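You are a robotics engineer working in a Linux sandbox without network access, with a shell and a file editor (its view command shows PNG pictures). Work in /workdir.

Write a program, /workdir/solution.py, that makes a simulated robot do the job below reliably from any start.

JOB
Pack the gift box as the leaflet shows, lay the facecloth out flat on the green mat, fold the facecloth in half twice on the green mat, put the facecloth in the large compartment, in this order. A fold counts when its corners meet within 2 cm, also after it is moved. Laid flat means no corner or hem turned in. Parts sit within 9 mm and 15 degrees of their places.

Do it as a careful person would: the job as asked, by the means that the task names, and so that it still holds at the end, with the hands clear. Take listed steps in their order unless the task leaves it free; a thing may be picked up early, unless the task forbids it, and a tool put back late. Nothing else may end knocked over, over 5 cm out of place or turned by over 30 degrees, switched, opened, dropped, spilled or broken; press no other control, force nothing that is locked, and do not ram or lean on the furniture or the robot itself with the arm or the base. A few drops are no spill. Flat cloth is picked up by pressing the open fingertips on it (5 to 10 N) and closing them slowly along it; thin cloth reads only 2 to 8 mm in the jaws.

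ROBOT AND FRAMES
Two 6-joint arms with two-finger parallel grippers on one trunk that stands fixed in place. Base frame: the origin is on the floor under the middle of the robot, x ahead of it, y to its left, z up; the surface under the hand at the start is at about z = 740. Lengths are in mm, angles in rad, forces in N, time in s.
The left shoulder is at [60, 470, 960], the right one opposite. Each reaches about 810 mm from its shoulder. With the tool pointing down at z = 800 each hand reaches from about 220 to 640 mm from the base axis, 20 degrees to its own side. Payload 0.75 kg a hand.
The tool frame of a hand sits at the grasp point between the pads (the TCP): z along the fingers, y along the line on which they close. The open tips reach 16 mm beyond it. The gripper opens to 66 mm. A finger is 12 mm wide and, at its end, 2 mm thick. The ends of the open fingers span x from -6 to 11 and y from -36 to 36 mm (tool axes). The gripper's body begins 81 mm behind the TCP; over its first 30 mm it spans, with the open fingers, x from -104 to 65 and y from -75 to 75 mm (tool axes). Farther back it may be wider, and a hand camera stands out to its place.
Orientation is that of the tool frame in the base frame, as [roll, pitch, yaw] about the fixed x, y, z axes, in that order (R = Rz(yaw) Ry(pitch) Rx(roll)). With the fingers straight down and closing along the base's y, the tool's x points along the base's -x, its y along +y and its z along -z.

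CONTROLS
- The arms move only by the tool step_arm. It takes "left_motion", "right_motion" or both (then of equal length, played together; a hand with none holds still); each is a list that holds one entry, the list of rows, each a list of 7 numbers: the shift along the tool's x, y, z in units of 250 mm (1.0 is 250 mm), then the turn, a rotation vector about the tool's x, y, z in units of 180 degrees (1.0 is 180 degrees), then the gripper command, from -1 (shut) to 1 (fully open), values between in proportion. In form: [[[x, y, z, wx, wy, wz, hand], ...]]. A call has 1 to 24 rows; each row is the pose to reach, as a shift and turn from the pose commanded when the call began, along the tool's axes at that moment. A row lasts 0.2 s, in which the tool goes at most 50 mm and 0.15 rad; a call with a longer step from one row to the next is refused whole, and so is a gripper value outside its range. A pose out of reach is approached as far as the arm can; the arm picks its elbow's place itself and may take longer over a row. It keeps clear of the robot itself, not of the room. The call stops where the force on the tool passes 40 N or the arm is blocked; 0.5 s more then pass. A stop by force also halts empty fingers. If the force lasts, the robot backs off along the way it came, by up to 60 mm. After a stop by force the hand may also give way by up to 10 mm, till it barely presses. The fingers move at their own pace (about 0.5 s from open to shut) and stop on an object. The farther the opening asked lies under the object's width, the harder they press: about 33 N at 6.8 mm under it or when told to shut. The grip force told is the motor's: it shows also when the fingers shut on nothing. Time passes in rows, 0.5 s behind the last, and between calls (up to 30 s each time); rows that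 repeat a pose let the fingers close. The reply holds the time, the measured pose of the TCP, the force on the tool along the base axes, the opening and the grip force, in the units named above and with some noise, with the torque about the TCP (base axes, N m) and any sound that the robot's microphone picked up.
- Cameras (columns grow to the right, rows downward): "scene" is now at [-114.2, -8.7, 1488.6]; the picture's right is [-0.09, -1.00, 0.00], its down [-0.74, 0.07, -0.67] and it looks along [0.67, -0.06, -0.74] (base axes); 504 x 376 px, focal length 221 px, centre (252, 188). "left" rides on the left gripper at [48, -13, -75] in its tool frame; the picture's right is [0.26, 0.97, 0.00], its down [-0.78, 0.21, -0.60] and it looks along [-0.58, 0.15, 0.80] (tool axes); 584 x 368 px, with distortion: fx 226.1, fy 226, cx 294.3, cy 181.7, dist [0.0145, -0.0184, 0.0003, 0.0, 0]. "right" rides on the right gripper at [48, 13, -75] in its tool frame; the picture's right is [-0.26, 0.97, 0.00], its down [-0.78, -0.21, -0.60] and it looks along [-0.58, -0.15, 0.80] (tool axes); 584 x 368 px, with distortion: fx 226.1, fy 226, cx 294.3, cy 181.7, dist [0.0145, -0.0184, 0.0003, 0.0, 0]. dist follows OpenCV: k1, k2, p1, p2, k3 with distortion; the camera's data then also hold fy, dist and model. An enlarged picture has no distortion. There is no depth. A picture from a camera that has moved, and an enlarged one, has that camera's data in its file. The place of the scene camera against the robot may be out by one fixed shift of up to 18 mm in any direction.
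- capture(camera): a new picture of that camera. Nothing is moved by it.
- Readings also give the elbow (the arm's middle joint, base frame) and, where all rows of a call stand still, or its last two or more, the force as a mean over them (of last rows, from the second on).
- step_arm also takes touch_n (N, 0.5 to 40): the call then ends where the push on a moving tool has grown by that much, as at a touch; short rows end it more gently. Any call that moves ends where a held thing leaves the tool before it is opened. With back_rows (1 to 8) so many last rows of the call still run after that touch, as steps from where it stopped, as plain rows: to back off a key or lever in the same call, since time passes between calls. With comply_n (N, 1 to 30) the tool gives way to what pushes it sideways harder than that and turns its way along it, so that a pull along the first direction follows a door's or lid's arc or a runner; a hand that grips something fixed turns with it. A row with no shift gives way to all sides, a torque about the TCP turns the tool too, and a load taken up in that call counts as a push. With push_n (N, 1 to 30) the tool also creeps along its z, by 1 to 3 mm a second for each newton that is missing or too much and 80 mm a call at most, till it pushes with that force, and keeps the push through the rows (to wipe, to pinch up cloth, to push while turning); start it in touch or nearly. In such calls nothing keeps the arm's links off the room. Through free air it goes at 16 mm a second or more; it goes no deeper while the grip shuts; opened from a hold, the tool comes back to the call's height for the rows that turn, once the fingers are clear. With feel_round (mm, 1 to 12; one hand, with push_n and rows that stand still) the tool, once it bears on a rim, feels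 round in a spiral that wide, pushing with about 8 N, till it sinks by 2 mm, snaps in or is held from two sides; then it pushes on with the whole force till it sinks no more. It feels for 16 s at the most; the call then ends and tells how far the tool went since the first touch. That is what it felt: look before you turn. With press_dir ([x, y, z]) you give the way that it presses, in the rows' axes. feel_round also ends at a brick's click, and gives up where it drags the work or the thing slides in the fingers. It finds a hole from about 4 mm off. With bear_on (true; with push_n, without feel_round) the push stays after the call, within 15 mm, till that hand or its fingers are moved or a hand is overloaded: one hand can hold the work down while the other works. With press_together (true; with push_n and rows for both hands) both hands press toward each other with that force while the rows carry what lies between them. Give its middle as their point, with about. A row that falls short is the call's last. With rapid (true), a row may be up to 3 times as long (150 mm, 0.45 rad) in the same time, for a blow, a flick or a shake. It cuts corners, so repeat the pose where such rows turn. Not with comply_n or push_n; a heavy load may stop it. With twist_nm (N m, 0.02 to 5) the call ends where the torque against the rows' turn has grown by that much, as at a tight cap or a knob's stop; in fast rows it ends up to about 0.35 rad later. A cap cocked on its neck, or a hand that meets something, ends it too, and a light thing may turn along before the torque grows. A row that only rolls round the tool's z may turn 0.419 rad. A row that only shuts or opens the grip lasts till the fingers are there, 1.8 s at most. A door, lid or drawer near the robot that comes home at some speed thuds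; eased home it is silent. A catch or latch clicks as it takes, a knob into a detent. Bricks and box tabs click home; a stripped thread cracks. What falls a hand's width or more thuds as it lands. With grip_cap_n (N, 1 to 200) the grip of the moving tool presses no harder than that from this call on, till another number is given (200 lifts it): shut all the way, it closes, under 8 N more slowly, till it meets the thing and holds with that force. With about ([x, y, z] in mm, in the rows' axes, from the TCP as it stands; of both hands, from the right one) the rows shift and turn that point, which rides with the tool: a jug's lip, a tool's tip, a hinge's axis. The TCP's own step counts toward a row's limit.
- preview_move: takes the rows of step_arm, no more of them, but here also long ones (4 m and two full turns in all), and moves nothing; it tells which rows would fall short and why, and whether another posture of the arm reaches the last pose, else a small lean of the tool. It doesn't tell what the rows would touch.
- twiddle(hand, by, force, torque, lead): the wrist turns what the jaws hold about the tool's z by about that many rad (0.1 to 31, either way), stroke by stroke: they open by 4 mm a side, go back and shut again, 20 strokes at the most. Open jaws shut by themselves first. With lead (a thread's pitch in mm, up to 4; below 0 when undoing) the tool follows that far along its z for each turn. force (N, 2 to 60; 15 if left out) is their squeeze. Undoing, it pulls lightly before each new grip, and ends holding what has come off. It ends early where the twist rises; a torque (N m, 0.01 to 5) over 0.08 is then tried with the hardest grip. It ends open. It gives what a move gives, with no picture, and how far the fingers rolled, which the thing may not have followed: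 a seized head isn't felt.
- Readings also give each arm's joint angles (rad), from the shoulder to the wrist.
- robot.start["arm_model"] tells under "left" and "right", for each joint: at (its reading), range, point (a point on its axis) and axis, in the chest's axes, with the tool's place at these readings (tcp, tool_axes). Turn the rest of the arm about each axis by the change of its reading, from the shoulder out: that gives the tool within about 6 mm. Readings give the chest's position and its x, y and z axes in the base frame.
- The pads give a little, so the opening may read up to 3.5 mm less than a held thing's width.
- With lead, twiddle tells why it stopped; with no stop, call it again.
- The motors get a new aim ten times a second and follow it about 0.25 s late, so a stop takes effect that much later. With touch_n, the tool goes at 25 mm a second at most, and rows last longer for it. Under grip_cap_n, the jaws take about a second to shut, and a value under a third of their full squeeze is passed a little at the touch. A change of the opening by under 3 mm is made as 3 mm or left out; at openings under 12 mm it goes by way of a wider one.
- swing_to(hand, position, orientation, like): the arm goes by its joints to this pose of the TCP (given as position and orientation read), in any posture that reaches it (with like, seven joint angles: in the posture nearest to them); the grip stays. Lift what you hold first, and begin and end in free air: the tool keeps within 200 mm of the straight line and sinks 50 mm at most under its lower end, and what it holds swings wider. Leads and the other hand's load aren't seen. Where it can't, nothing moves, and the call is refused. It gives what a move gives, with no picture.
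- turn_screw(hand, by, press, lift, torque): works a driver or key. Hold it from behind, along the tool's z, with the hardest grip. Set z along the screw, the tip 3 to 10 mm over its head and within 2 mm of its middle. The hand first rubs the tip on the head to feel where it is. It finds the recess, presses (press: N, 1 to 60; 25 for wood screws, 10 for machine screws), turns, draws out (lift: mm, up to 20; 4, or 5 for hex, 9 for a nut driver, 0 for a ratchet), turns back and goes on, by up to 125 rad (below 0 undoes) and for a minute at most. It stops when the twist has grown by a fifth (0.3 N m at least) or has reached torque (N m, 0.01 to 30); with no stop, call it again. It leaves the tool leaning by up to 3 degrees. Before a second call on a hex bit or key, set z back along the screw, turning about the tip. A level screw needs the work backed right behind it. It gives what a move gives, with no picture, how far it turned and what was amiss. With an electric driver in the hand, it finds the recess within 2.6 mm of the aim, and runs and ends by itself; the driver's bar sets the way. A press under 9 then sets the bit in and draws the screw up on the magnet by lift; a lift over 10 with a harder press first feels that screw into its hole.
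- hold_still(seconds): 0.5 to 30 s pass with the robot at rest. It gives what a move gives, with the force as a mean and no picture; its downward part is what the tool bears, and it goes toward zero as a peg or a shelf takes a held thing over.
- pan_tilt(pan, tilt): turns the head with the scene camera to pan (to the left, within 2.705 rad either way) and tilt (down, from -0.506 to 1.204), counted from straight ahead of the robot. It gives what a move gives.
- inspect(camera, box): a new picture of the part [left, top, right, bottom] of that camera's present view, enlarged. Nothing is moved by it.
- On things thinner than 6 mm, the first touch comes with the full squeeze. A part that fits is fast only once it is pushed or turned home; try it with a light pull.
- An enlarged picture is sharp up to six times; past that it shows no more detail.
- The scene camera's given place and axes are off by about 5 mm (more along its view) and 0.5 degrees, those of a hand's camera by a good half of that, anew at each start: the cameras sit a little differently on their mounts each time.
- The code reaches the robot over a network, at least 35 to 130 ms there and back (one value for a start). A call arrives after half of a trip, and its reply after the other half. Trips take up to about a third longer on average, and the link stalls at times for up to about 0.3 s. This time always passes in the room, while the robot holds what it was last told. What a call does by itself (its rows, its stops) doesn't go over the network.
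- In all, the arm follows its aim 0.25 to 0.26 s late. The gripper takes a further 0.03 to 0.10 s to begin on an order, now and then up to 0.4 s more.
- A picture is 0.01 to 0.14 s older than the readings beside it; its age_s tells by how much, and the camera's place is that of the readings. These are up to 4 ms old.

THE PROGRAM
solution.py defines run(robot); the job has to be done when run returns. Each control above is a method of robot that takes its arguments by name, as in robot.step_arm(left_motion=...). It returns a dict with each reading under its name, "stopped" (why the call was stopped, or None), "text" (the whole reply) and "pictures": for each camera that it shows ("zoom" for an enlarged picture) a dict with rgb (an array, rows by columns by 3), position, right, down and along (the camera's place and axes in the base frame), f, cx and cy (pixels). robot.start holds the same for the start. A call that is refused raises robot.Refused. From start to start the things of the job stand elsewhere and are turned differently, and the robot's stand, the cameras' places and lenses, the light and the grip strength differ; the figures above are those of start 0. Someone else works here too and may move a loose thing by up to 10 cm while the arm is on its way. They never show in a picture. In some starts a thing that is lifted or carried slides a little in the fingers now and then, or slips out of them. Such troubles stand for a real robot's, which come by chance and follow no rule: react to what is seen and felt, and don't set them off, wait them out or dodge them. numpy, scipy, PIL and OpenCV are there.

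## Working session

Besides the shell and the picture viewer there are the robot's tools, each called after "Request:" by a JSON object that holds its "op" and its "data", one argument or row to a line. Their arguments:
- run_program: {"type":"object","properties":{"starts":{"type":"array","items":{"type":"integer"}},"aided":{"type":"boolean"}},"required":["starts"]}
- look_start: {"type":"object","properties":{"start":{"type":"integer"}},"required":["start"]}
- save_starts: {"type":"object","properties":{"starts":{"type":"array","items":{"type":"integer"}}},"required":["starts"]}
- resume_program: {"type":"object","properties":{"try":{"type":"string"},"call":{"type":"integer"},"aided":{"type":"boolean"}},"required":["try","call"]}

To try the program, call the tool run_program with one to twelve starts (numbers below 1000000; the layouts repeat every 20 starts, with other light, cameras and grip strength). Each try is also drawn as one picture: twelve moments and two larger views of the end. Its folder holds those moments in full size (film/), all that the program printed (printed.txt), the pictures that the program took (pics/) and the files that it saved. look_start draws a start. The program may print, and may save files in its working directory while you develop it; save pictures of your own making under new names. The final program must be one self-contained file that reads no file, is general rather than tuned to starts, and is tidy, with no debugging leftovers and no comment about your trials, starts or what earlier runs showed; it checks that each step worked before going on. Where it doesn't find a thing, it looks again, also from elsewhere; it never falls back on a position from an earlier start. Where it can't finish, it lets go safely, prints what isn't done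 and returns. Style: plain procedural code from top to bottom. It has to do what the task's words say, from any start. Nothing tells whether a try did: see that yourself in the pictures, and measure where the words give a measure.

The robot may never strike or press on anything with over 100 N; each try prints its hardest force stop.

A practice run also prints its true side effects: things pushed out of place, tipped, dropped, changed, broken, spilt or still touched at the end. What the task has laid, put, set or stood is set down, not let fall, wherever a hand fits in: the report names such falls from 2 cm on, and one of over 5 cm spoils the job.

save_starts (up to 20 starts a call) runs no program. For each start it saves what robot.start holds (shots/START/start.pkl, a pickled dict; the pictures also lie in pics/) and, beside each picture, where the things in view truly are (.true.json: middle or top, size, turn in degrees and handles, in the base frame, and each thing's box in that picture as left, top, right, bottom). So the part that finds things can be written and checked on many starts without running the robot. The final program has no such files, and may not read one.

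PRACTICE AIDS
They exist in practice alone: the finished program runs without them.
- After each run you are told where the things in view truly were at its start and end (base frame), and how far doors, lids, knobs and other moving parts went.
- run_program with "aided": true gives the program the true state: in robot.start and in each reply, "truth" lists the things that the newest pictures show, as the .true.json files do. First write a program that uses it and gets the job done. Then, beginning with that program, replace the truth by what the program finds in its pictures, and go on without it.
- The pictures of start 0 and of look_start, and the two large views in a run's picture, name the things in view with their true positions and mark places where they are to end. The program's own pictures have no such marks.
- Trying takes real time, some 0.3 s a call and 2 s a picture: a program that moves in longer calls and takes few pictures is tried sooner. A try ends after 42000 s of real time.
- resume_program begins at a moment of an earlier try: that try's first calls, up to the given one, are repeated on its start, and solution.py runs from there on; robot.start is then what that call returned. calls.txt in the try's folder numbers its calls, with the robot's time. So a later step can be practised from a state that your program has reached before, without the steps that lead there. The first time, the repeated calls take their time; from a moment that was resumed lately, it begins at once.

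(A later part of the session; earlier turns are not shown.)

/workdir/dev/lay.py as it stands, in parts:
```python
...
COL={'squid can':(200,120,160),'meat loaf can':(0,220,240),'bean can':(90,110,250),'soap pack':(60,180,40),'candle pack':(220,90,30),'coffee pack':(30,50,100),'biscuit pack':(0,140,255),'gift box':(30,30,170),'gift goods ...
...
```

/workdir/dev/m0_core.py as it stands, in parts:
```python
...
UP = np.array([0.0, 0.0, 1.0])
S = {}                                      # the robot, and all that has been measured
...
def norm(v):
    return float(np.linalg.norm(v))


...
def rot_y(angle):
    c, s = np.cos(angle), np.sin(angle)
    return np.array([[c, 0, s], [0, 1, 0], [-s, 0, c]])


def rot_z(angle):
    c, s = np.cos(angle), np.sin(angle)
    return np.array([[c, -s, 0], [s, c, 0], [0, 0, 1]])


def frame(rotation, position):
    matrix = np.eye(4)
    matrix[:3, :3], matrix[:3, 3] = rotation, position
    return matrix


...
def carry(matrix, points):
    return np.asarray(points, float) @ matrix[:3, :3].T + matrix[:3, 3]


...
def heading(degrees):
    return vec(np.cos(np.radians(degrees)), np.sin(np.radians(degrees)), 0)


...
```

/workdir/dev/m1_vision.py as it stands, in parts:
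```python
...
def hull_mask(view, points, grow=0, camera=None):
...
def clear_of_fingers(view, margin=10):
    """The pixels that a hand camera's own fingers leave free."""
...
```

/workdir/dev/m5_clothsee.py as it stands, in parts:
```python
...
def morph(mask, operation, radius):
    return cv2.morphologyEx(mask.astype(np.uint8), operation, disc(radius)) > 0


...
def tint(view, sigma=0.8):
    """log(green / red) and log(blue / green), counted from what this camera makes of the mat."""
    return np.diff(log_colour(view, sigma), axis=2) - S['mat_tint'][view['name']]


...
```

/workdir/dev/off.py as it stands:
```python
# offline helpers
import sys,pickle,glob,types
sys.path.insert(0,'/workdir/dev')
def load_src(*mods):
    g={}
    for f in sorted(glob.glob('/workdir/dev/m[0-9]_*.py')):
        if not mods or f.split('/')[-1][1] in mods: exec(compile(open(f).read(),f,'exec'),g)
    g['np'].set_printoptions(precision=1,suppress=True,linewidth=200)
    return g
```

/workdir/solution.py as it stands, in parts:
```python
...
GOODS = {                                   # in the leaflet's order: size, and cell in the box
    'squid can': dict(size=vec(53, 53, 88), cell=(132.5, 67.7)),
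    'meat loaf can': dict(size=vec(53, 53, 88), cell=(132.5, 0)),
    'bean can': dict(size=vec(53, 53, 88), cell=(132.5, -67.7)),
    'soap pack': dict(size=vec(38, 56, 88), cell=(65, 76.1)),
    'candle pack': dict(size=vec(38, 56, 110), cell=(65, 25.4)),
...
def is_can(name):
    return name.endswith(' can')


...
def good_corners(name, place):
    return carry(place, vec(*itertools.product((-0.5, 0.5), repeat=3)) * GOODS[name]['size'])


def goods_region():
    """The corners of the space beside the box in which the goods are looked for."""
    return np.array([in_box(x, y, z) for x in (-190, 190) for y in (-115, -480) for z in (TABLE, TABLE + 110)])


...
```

Request:
{"op": "run_program", "data": {
  "starts": [9,10,13,18],
  "aided": true
}}

```text
start 9: the program ran to its end; ended at 262 s after 185 calls; force stops 0; side effects: none; picture: runs/025_start9/film.png
truly, at the start (base frame, mm): gift box middle [401.0, -175.0, 760.0], turned -90.0 degrees; squid can middle [501.0, -353.0, 790.0], turned -120.0 degrees; meat loaf can middle [272.0, -325.0, 790.0], turned -175.0 degrees; bean can middle [386.0, -380.0, 790.0], turned -20.0 degrees; soap pack middle [437.0, -535.0, 784.0], turned 8.0 degrees; candle pack middle [353.0, -514.0, 795.0], turned -172.0 degrees; coffee pack middle [530.0, -443.0, 791.0], turned -88.0 degrees; biscuit pack middle [262.0, -558.0, 759.0], turned -95.0 degrees; facecloth middle [463.0, 122.0, 767.0], its own corners [[446.0, 191.0, 763.0], [494.0, 133.0, 746.0], [527.0, 173.0, 762.0], [343.0, 57.0, 753.0]], 22% lying open; green mat top [390.0, 136.0, 744.0], turned -91.0 degrees; large compartment top [334.0, -175.0, 743.0], turned -90.0 degrees; gift goods board middle [401.0, -395.0, 743.0], turned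 -90.0 degrees; green mat middle [390.0, 136.0, 742.0], turned -91.0 degrees; gift leaflet middle [729.0, -71.0, 873.0], turned -100.0 degrees
truly, at the end (base frame, mm): gift box middle [401.0, -175.0, 760.0], turned -90.0 degrees; squid can middle [533.0, -107.0, 787.0], turned -90.0 degrees; meat loaf can middle [533.0, -172.0, 787.0], turned -165.0 degrees; bean can middle [535.0, -240.0, 787.0], turned 15.0 degrees; soap pack middle [464.0, -98.0, 787.0], turned 90.0 degrees; candle pack middle [465.0, -149.0, 798.0], turned -90.0 degrees; coffee pack middle [465.0, -199.0, 788.0], turned -90.0 degrees; biscuit pack middle [467.0, -254.0, 793.0], turned 90.0 degrees; facecloth middle [463.0, 122.0, 767.0], its own corners [[446.0, 191.0, 763.0], [494.0, 133.0, 746.0], [527.0, 173.0, 762.0], [343.0, 57.0, 753.0]], 22% lying open; green mat top [390.0, 136.0, 744.0], turned -91.0 degrees; large compartment top [334.0, -175.0, 743.0], turned -90.0 degrees; gift goods board middle [401.0, -395.0, 743.0], turned -90.0 degrees
[]

start 10: the program ran to its end; ended at 250 s after 172 calls; force stops 0; side effects: none; picture: runs/025_start10/film.png
truly, at the start (base frame, mm): gift box middle [467.0, -223.0, 760.0], turned -91.0 degrees; squid can middle [551.0, -403.0, 790.0], turned -120.0 degrees; meat loaf can middle [312.0, -382.0, 790.0], turned 175.0 degrees; bean can middle [451.0, -403.0, 790.0], turned -40.0 degrees; soap pack middle [494.0, -493.0, 790.0], turned -87.0 degrees; candle pack middle [460.0, -561.0, 797.0], turned -82.0 degrees; coffee pack middle [580.0, -493.0, 791.0], turned -88.0 degrees; biscuit pack middle [372.0, -491.0, 796.0], turned -179.0 degrees; facecloth middle [414.0, 87.0, 767.0], its own corners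 [[410.0, 158.0, 755.0], [448.0, 91.0, 746.0], [476.0, 132.0, 759.0], [290.0, 39.0, 748.0]], 22% lying open; green mat top [450.0, 83.0, 744.0], turned -91.0 degrees; large compartment top [399.0, -222.0, 743.0], turned -91.0 degrees; green mat middle [450.0, 83.0, 742.0], turned -91.0 degrees; gift goods board middle [451.0, -445.0, 743.0], turned -90.0 degrees
truly, at the end (base frame, mm): gift box middle [467.0, -223.0, 760.0], turned -91.0 degrees; squid can middle [603.0, -161.0, 787.0], turned -106.0 degrees; meat loaf can middle [600.0, -223.0, 787.0], turned -165.0 degrees; bean can middle [600.0, -293.0, 787.0], turned -1.0 degrees; soap pack middle [534.0, -150.0, 787.0], turned 89.0 degrees; candle pack middle [531.0, -198.0, 798.0], turned 89.0 degrees; coffee pack middle [533.0, -251.0, 788.0], turned 89.0 degrees; biscuit pack middle [532.0, -301.0, 793.0], turned -90.0 degrees; facecloth middle [414.0, 87.0, 767.0], its own corners [[410.0, 158.0, 755.0], [448.0, 91.0, 746.0], [476.0, 132.0, 759.0], [290.0, 39.0, 748.0]], 22% lying open; large compartment top [399.0, -222.0, 743.0], turned -91.0 degrees; gift goods board middle [451.0, -445.0, 743.0], turned -90.0 degrees
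[]

start 13: the program ran to its end; ended at 250 s after 175 calls; force stops 0; side effects: none; picture: runs/025_start13/film.png
truly, at the start (base frame, mm): gift box middle [501.0, -175.0, 760.0], turned -90.0 degrees; squid can middle [601.0, -353.0, 790.0], turned -120.0 degrees; meat loaf can middle [401.0, -353.0, 790.0], turned -80.0 degrees; bean can middle [476.0, -379.0, 790.0], turned 0.0 degrees; soap pack middle [544.0, -443.0, 790.0], turned -87.0 degrees; candle pack middle [548.0, -583.0, 795.0], turned 170.0 degrees; coffee pack middle [630.0, -443.0, 791.0], turned -88.0 degrees; biscuit pack middle [370.0, -464.0, 796.0], turned -42.0 degrees; facecloth middle [462.0, 120.0, 767.0], its own corners [[453.0, 189.0, 764.0], [496.0, 127.0, 746.0], [525.0, 169.0, 766.0], [347.0, 57.0, 747.0]], 23% lying open; green mat top [491.0, 144.0, 744.0], turned -91.0 degrees; large compartment top [434.0, -175.0, 743.0], turned -90.0 degrees; green mat middle [491.0, 144.0, 742.0], turned -91.0 degrees; gift goods board middle [501.0, -395.0, 743.0], turned -90.0 degrees
truly, at the end (base frame, mm): gift box middle [502.0, -174.0, 760.0], turned -90.0 degrees; squid can middle [637.0, -104.0, 787.0], turned -75.0 degrees; meat loaf can middle [636.0, -174.0, 787.0], turned -75.0 degrees; bean can middle [637.0, -242.0, 787.0], turned 15.0 degrees; soap pack middle [566.0, -97.0, 787.0], turned -90.0 degrees; candle pack middle [565.0, -149.0, 798.0], turned -90.0 degrees; coffee pack middle [566.0, -199.0, 788.0], turned -90.0 degrees; biscuit pack middle [568.0, -298.0, 789.0], turned -90.0 degrees; facecloth middle [462.0, 120.0, 767.0], its own corners [[453.0, 189.0, 764.0], [496.0, 127.0, 746.0], [525.0, 169.0, 766.0], [347.0, 57.0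, 747.0]], 23% lying open; green mat top [491.0, 144.0, 744.0], turned -91.0 degrees; large compartment top [434.0, -174.0, 743.0], turned -90.0 degrees
['d [  1.9 -46.8  -4. ] yaw -0 tilt 123']

start 18: the program ran to its end; ended at 239 s after 172 calls; force stops 0; side effects: none; picture: runs/025_start18/film.png
truly, at the start (base frame, mm): gift box middle [445.0, -123.0, 760.0], turned -89.0 degrees; squid can middle [551.0, -303.0, 790.0], turned -120.0 degrees; meat loaf can middle [373.0, -469.0, 784.0], turned -175.0 degrees; bean can middle [466.0, -482.0, 784.0], turned -127.0 degrees; soap pack middle [349.0, -306.0, 790.0], turned 148.0 degrees; candle pack middle [469.0, -288.0, 801.0], turned -165.0 degrees; coffee pack middle [580.0, -393.0, 791.0], turned -88.0 degrees; biscuit pack middle [370.0, -383.0, 796.0], turned -104.0 degrees; facecloth middle [448.0, 152.0, 767.0], its own corners [[435.0, 224.0, 773.0], [479.0, 172.0, 746.0], [498.0, 213.0, 771.0], [345.0, 48.0, 749.0]], 24% lying open; green mat top [446.0, 197.0, 744.0], turned -87.0 degrees; large compartment top [377.0, -125.0, 743.0], turned -89.0 degrees; gift goods board middle [451.0, -345.0, 743.0], turned -90.0 degrees; green mat middle [446.0, 197.0, 742.0], turned -87.0 degrees
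truly, at the end (base frame, mm): gift box middle [445.0, -123.0, 760.0], turned -89.0 degrees; squid can middle [576.0, -51.0, 787.0], turned 32.0 degrees; meat loaf can middle [577.0, -120.0, 787.0], turned -148.0 degrees; bean can middle [580.0, -188.0, 787.0], turned -89.0 degrees; soap pack middle [509.0, -45.0, 787.0], turned 91.0 degrees; candle pack middle [511.0, -95.0, 798.0], turned -89.0 degrees; coffee pack middle [512.0, -147.0, 788.0], turned -89.0 degrees; biscuit pack middle [513.0, -196.0, 793.0], turned -89.0 degrees; facecloth middle [448.0, 152.0, 767.0], its own corners [[435.0, 224.0, 773.0], [479.0, 172.0, 746.0], [498.0, 213.0, 771.0], [345.0, 48.0, 749.0]], 24% lying open; green mat top [446.0, 197.0, 744.0], turned -87.0 degrees; large compartment top [377.0, -125.0, 743.0], turned -89.0 degrees
[]
```

```bash
cd /workdir; for s in 13 9; do cut -c1-210 runs/025_start$s/log.txt; done; grep -h -E "MOVED|LOST|STOP|TEXT" runs/025_start{10,18}/log.txt; python3 dev/sheet.py 025 'hover|above|abovehead|placed' 400 4 13
```

```text
[38 70s 68r] calib 0.17986658196314473
[38 70s 68r] gauge [ 3.5 -0.   0. ] [0.  0.  0.2] dist err 0.37098179558091715
[39 72s 70r] CKPT cal 39
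[51 86s 84r] squid can pick [ 601.6 -350.4  814.9  -14.8   29.    -7.7] lag [-2.3 -1.8 -3. ] (51.9, 33.3) d [2.7 0.7 3.2] yaw 0 tilt 0
[57 93s 93r]   above True lag [-1.1 -0.5  0.6] 51.9 33.2 in hand d [1.7 2.9 4.4] yaw 0 tilt 1
[62 100s 99r]   placed lags [1.6 0.1 1.1] [ 1.3 -0.   2.1] d [3.5 2.4 0. ] yaw 0 tilt 0 box [-0.   0.2]
[69 110s 111r] meat loaf can pick [ 403.2 -353.   815.6   25.2   16.3    7.7] lag [-1.4  0.2 -1.7] (51.9, 33.3) d [0.2 2.  1.6] yaw 0 tilt 0
[75 117s 120r]   above True lag [ 0.1 -0.8 -0.1] 51.9 32.9 in hand d [ 0.3 -0.1  3.1] yaw 0 tilt 1
[80 124s 126r]   placed lags [ 1.3 -0.5  0.6] [ 1.6 -1.3  0.6] d [1.5 0.1 0. ] yaw 0 tilt 0 box [-0.   0.2]
[87 134s 136r] bean can pick [ 478.9 -378.2  815.8   15.2   11.6    3.1] lag [-2.4  0.6 -1.8] (52.1, 33.1) d [2.1 1.5 1.6] yaw 0 tilt 0
[93 141s 144r]   above True lag [-0.7  1.1 -1.8] 52.1 33.2 in hand d [1.1 1.6 1.8] yaw 0 tilt 0
[98 147s 150r]   placed lags [-0.7 -2.4  3. ] [ 0.8 -2.7  5.5] d [ 2.4 -0.2  0. ] yaw 0 tilt 0 box [-0.   0.2]
[105 155s 157r] soap pack pick [ 546.2 -441.7  815.6    3.2   18.     1. ] lag [-1.6  0.8 -0.5] (42.0, 0.8) d [0.2 0.1 0.6] yaw -0 tilt 0
[111 163s 168r]   above True lag [ 0.4 -0.7 -1.8] 37.8 9.7 in hand d [-0.5  0.8  1.8] yaw 1 tilt 0
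[116 169s 174r]   placed lags [ 0.6  1.2 -0. ] [0.4 0.3 0.6] d [-0.9  1.   0. ] yaw -0 tilt 0 box [-0.   0.2]
[123 178s 183r] candle pack pick [ 551.4 -581.3  831.8   -9.8   11.8   -2.1] lag [-0.2  0.7  0. ] (55.9, 8.5) d [0.4 0.8 0.1] yaw 0 tilt 0
[130 188s 195r]   above True lag [ 0.4 -1.2  2.9] 55.9 9.8 in hand d [-0.6  0.   2.1] yaw -0 tilt 1
[135 194s 202r]   placed lags [-0.7 -0.9 -4. ] [-0.9 -1.1 -0.3] d [-2.  -0.3  0. ] yaw -0 tilt 0 box [-0.   0.2]
[142 202s 211r] coffee pack pick [ 634.8 -443.   823.8   92.2   -0.5   12. ] lag [1.8 0.6 1.8] (55.2, 8.9) d [-0.4 -0.3  1.4] yaw -0 tilt 0
[148 210s 221r]   above True lag [ 0.8  0.7 -0.7] 54.7 9.8 in hand d [-1.8 -1.2  1.7] yaw 0 tilt 1
[153 216s 229r]   placed lags [-0.3  0.8  1. ] [-0.1  0.7 -0.4] d [-1.   0.5  0. ] yaw -0 tilt 0 box [-0.   0.2]
[160 226s 241r] biscuit pack pick [ 374.7 -463.1  839.   -41.8    0.     0. ] lag [-1.4 -0.9  0.4] (54.5, 8.6) d [ 1.7 -0.1  0.6] yaw -0 tilt 0
[167 238s 257r]   above True lag [-0.5  1.1 -2.5] 54.0 9.3 in hand d [-0.6  3.1  1.5] yaw -0 tilt 1
[172 244s 266r]   placed lags [0.9 1.1 5.2] [  5.4 -12.8  12.2] d [  1.9 -46.8  -4. ] yaw -0 tilt 123 box [1.  1.2]
[175 250s 272r] CKPT goods 175
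[175 250s 272r] end
[38 67s 65r] calib 0.21378740077671343
[38 67s 65r] gauge [ 1.3 -1.5  0. ] [0.  0.  0.1] dist err 0.16882164452994175
[39 69s 67r] CKPT cal 39
[49 81s 80r] squid can pick [ 502.2 -353.7  816.    15.1    5.8    1.6] lag [-0.1 -1.6 -0.6] (51.8, 33.4) d [0.3 1.1 0.7] yaw 0 tilt 0
[55 88s 89r]   above True lag [-0.9 -0.3 -5. ] 51.8 32.9 in hand d [0.4 0.7 3. ] yaw 0 tilt 0
[60 94s 95r]   placed lags [ 1.4 -1.7  2.5] [ 0.4 -0.1  1.5] d [-0.5  0.4  0. ] yaw 0 tilt 0 box [-0.   0.1]
[66 104s 107r] meat loaf can pick [ 274.  -325.9  816.    35.1    0.     0. ] lag [-1.5 -1.  -0.2] (51.8, 32.4) d [1.1 2.1 0.7] yaw 0 tilt 0
[72 111s 116r]   above True lag [ 0.7 -1.  -2.6] 51.8 33.4 in hand d [0.8 1.  0.6] yaw 0 tilt 0
[77 117s 122r]   placed lags [-0.6  1.5  0.6] [-0.4  1.6  1. ] d [-0.5  3.1  0. ] yaw 0 tilt 0 box [-0.   0.1]
[83 126s 133r] bean can pick [ 388.1 -380.7  816.    10.1    0.     0. ] lag [-1.7  0.7  0.4] (51.8, 33.2) d [1.8 0.4 0.1] yaw 0 tilt 0
[89 133s 141r]   above True lag [-0.6 -0.3 -2.4] 51.8 32.5 in hand d [1.2 1.1 1.4] yaw 0 tilt 0
[94 139s 147r]   placed lags [0.1 0.3 1.8] [0.1 0.2 1.7] d [1.5 2.8 0. ] yaw 0 tilt 0 box [-0.   0.1]
[100 148s 155r] soap pack pick [ 439.5 -536.4  810.   -81.9   -0.8    5.9] lag [-1.2 -0.7 -0.5] (41.8, 0.1) d [0.9 0.5 0.8] yaw -0 tilt 0
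[107 157s 166r]   above True lag [-1.  -1.4 -0. ] 37.7 9.8 in hand d [-2.  -0.4  2. ] yaw -0 tilt 0
[112 162s 172r]   placed lags [ 0.   0.5 -1.4] [ 0.1  0.4 -1.1] d [-2.  1.  0.] yaw 0 tilt 0 box [-0.   0.1]
[118 170s 180r] candle pack pick [ 357.  -514.5  831.8    8.1  -11.9   -1.7] lag [0.  1.4 0.7] (55.9, 9.8) d [-0.2  0.5 -1.3] yaw -0 tilt 0
[123 178s 190r]   above True lag [0.4 0.8 0.3] 55.9 9.8 in hand d [-1.4  1.   0.7] yaw -0 tilt 0
[128 184s 196r]   placed lags [ 0.2  0.6 -1.3] [ 0.3 -0.4  1.2] d [-1.   0.7  0. ] yaw 0 tilt 0 box [-0.   0.1]
[135 192s 204r] coffee pack pick [ 532.2 -444.2  824.    92.1   -0.2    6. ] lag [ 0.1  0.5 -0.7] (55.1, 7.8) d [-1.5 -0.5  0.1] yaw -0 tilt 0
[136 192s 206r] STOP step_arm stopped in row 3 (right hand): the held thing left the tool; the commanded pose is now the measured one
[138 193s 207r]   above False lag [0. 0. 0.] 40.0 0.1 in hand d [ -3.6  -0.6 -41.3] yaw 1 tilt 0
[138 193s 207r] LOST
[153 213s 226r] coffee pack pick [ 529.3 -446.2  824.    93.1   -0.3    6. ] lag [ 0.8 -0.7  0.4] (55.1, 7.9) d [-1.2  0.4  0.7] yaw 0 tilt 0
[159 221s 237r]   above True lag [-0.2 -0.5 -0.8] 54.8 10.3 in hand d [-1.8  0.2  2.8] yaw 0 tilt 0
[164 227s 246r]   placed lags [-0.7 -0.4 -1.4] [-0.1  0.5 -0.5] d [-1.   1.5  0. ] yaw 0 tilt 0 box [-0.   0.1]
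[170 237s 256r] biscuit pack pick [ 262.1 -586.8  765.9  -94.9    2.6   29.9] lag [ 1.6 -1.8 -1. ] (55.1, 5.6) d [-0.8  0.9  1.7] yaw 90 tilt 90
[177 250s 274r]   above True lag [-0.9 -0.1 -1.5] 54.0 9.5 in hand d [-1.  -4.5 -1.4] yaw 0 tilt 1
[182 256s 282r]   placed lags [2.5 0.8 3. ] [2.3 0.7 3.4] d [ 1.  -2.8  0. ] yaw 0 tilt 0 box [-0.   0.1]
[185 262s 287r] CKPT goods 185
[185 262s 287r] end
(1600, 2086)
```

View /workdir/v/a.png

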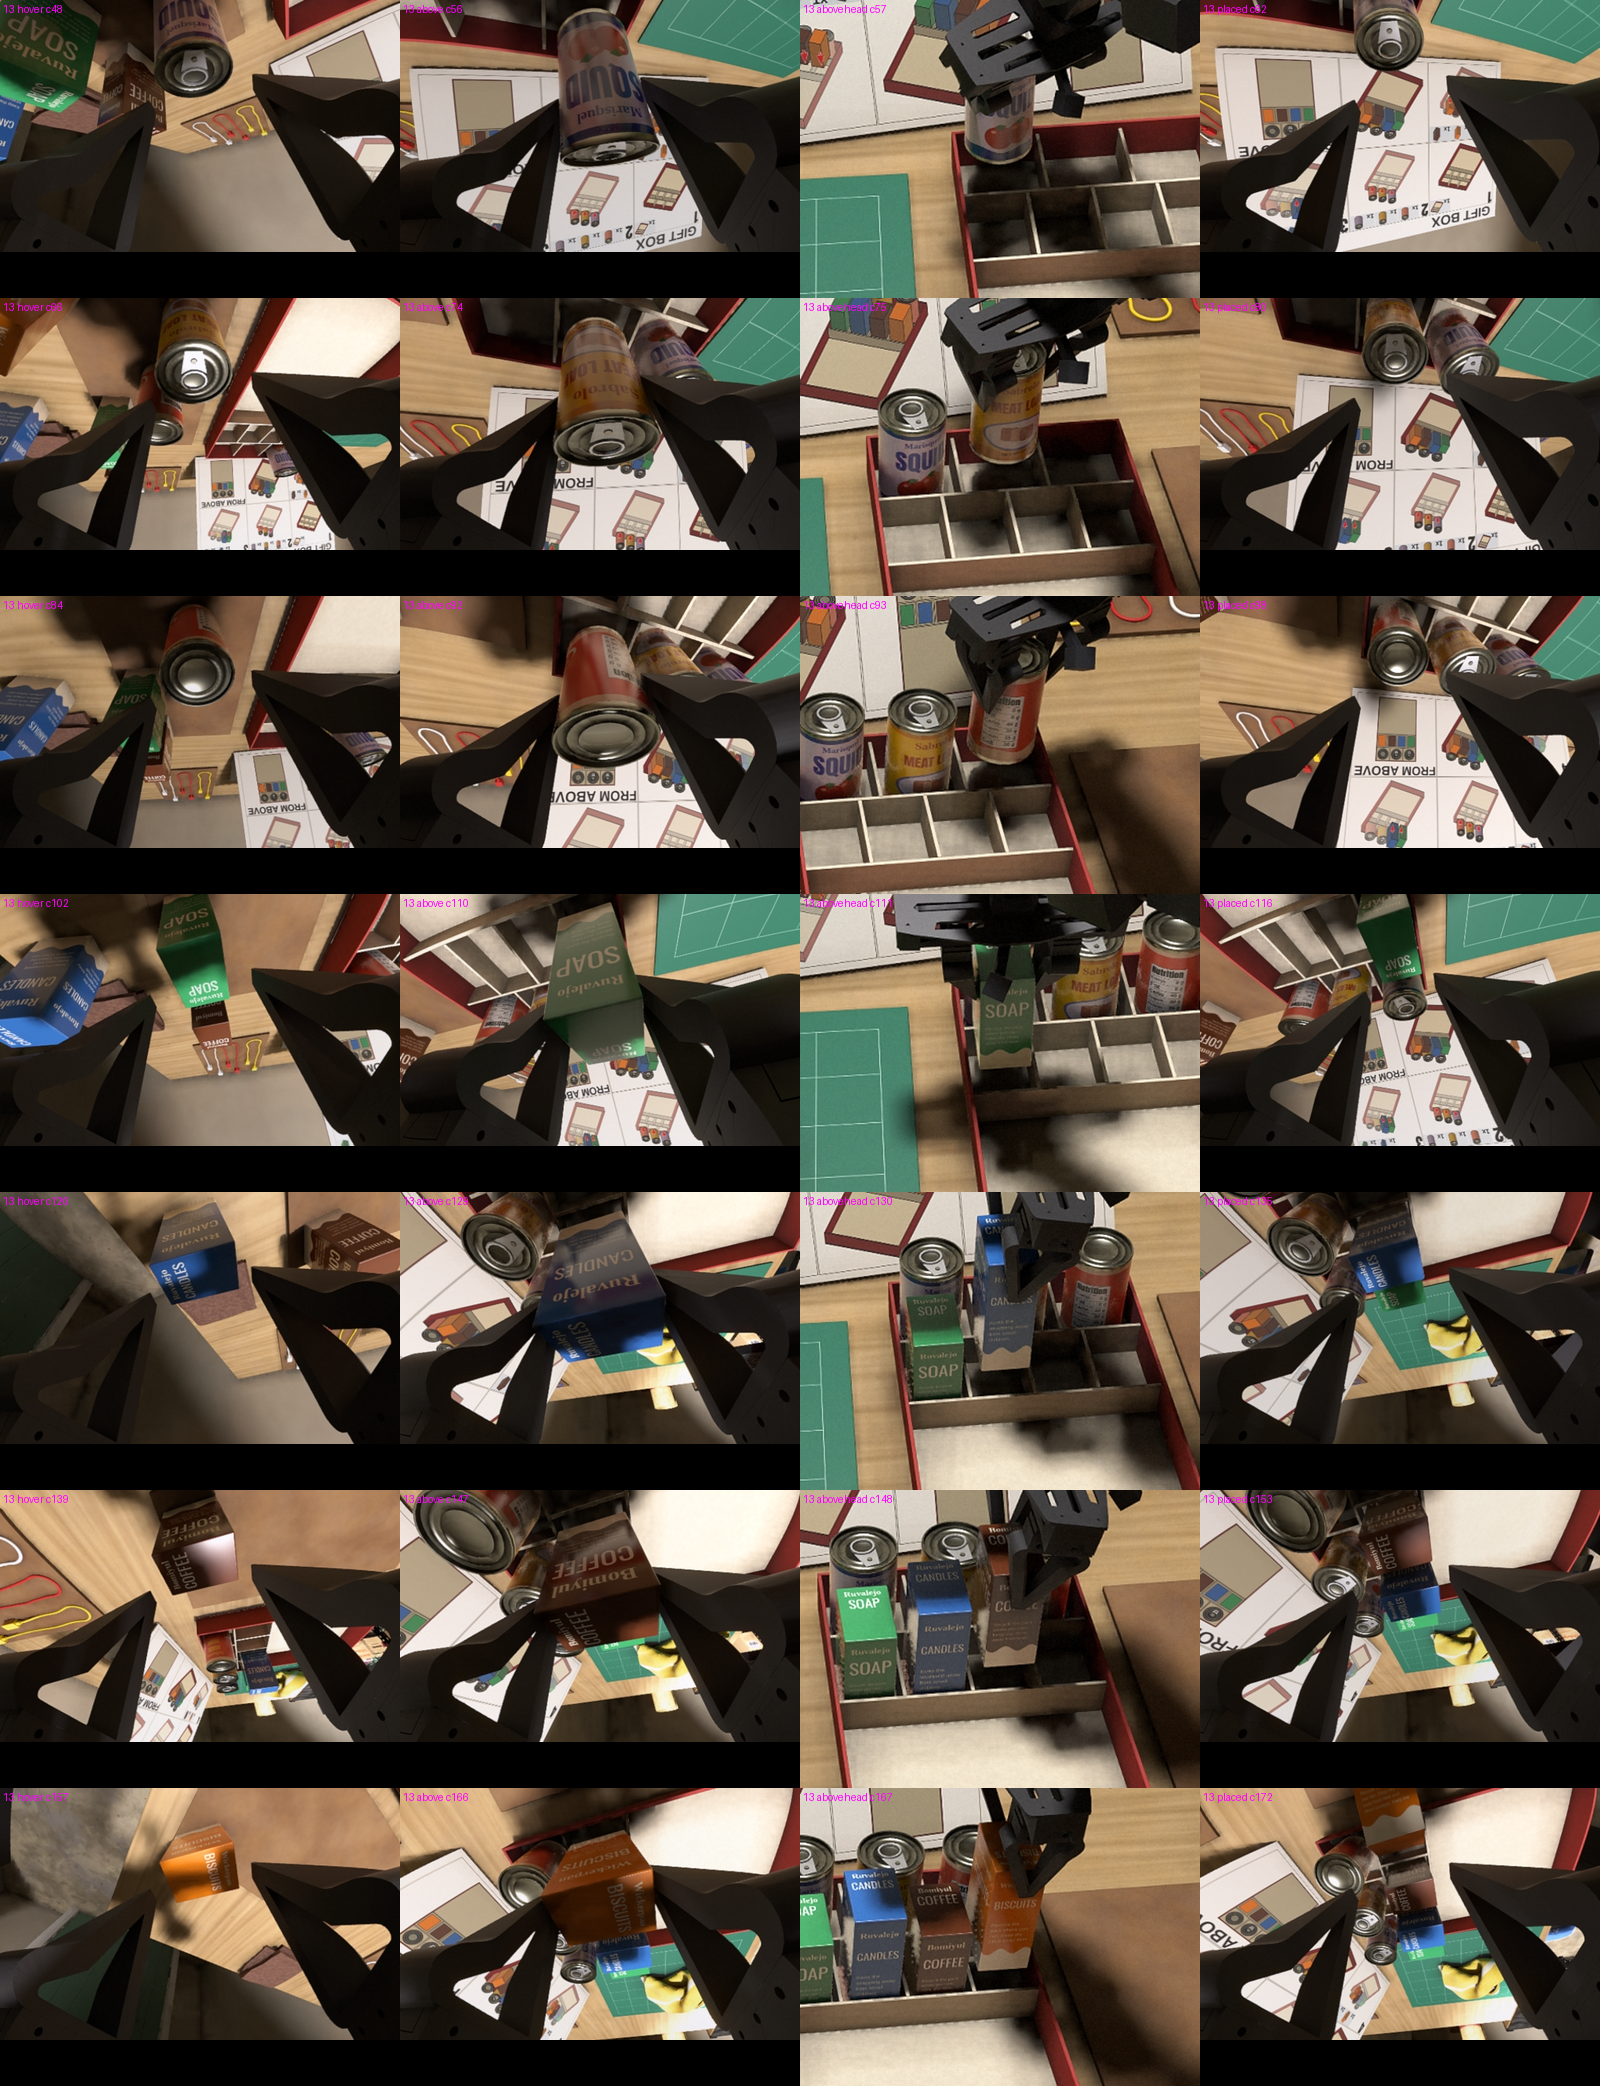

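```bash
cd /workdir
python3 dev/sheet.py 025 'head|over' 480 3 10,18; cp v/a.png v/b.png
cat > dev/gd.py <<'E'
import sys,pickle,time,glob; sys.path.insert(0,'/workdir/dev')
from off import load_src
g=load_src(); globals().update(g)
def true_frame(t): return frame(rot_z(np.radians(t['yaw']))@rot_y(np.radians(t['tilt'])),t['centre'])
def load(d):
    D=pickle.load(open(d+'/data.pkl','rb')); S.clear(); S.update(D['S']); return D['views']
def truths(v): return {n:true_frame(v['truth'][n]) for n in GOODS}
E
cat > dev/t19.py <<'E'
from gd import *
W=np.full((700,900,3),255,np.uint8)
from lay import COL
for d in sorted(glob.glob('/workdir/runs/025_*')):
    for v in load(d):
        if v['tag'] not in('head','over'): continue
        view=v['view']; T=truths(v); t=tint(view); lab=np.full(t.shape[:2],-1)
        for k,n in sorted(enumerate(GOODS),key=lambda kn:-norm(T[kn[1]][:3,3]-view['frame'][:3,3])):
            pts=good_corners(n,T[n]) if not is_can(n) else carry(T[n],[26.5*heading(a)+z*UP for a in range(0,360,20) for z in(-44,44)])
            lab[hull_mask(view,pts,3)]=-2; lab[morph(hull_mask(view,pts),cv2.MORPH_ERODE,3)]=k
        ok=clear_of_fingers(view)&hull_mask(view,goods_region())
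        for k in range(-1,7):
            p=t[(lab==k)&ok]; p=p[np.random.permutation(len(p))[:900 if k<0 else 350]]
            for a,b in p: cv2.circle(W,(int(620+a*220),int(330-b*180)),1 if k>=0 else 0,list(COL.values())[k] if k>=0 else (0,0,0),-1)
for a in np.arange(-2.5,1.1,0.5): cv2.putText(W,'%.1f'%a,(int(610+a*220),690),0,0.4,(0,0,0))
for b in np.arange(-2,1.6,0.5): cv2.putText(W,'%.1f'%b,(2,int(334-b*180)),0,0.4,(0,0,0))
B=cv2.imread('/workdir/v/b.png'); W=cv2.resize(W,(int(900*B.shape[0]/700),B.shape[0])); cv2.imwrite('/workdir/v/a.png',np.hstack([B,W]))
E
cd dev; python3 t19.py
```

```text
(1440, 716)
```

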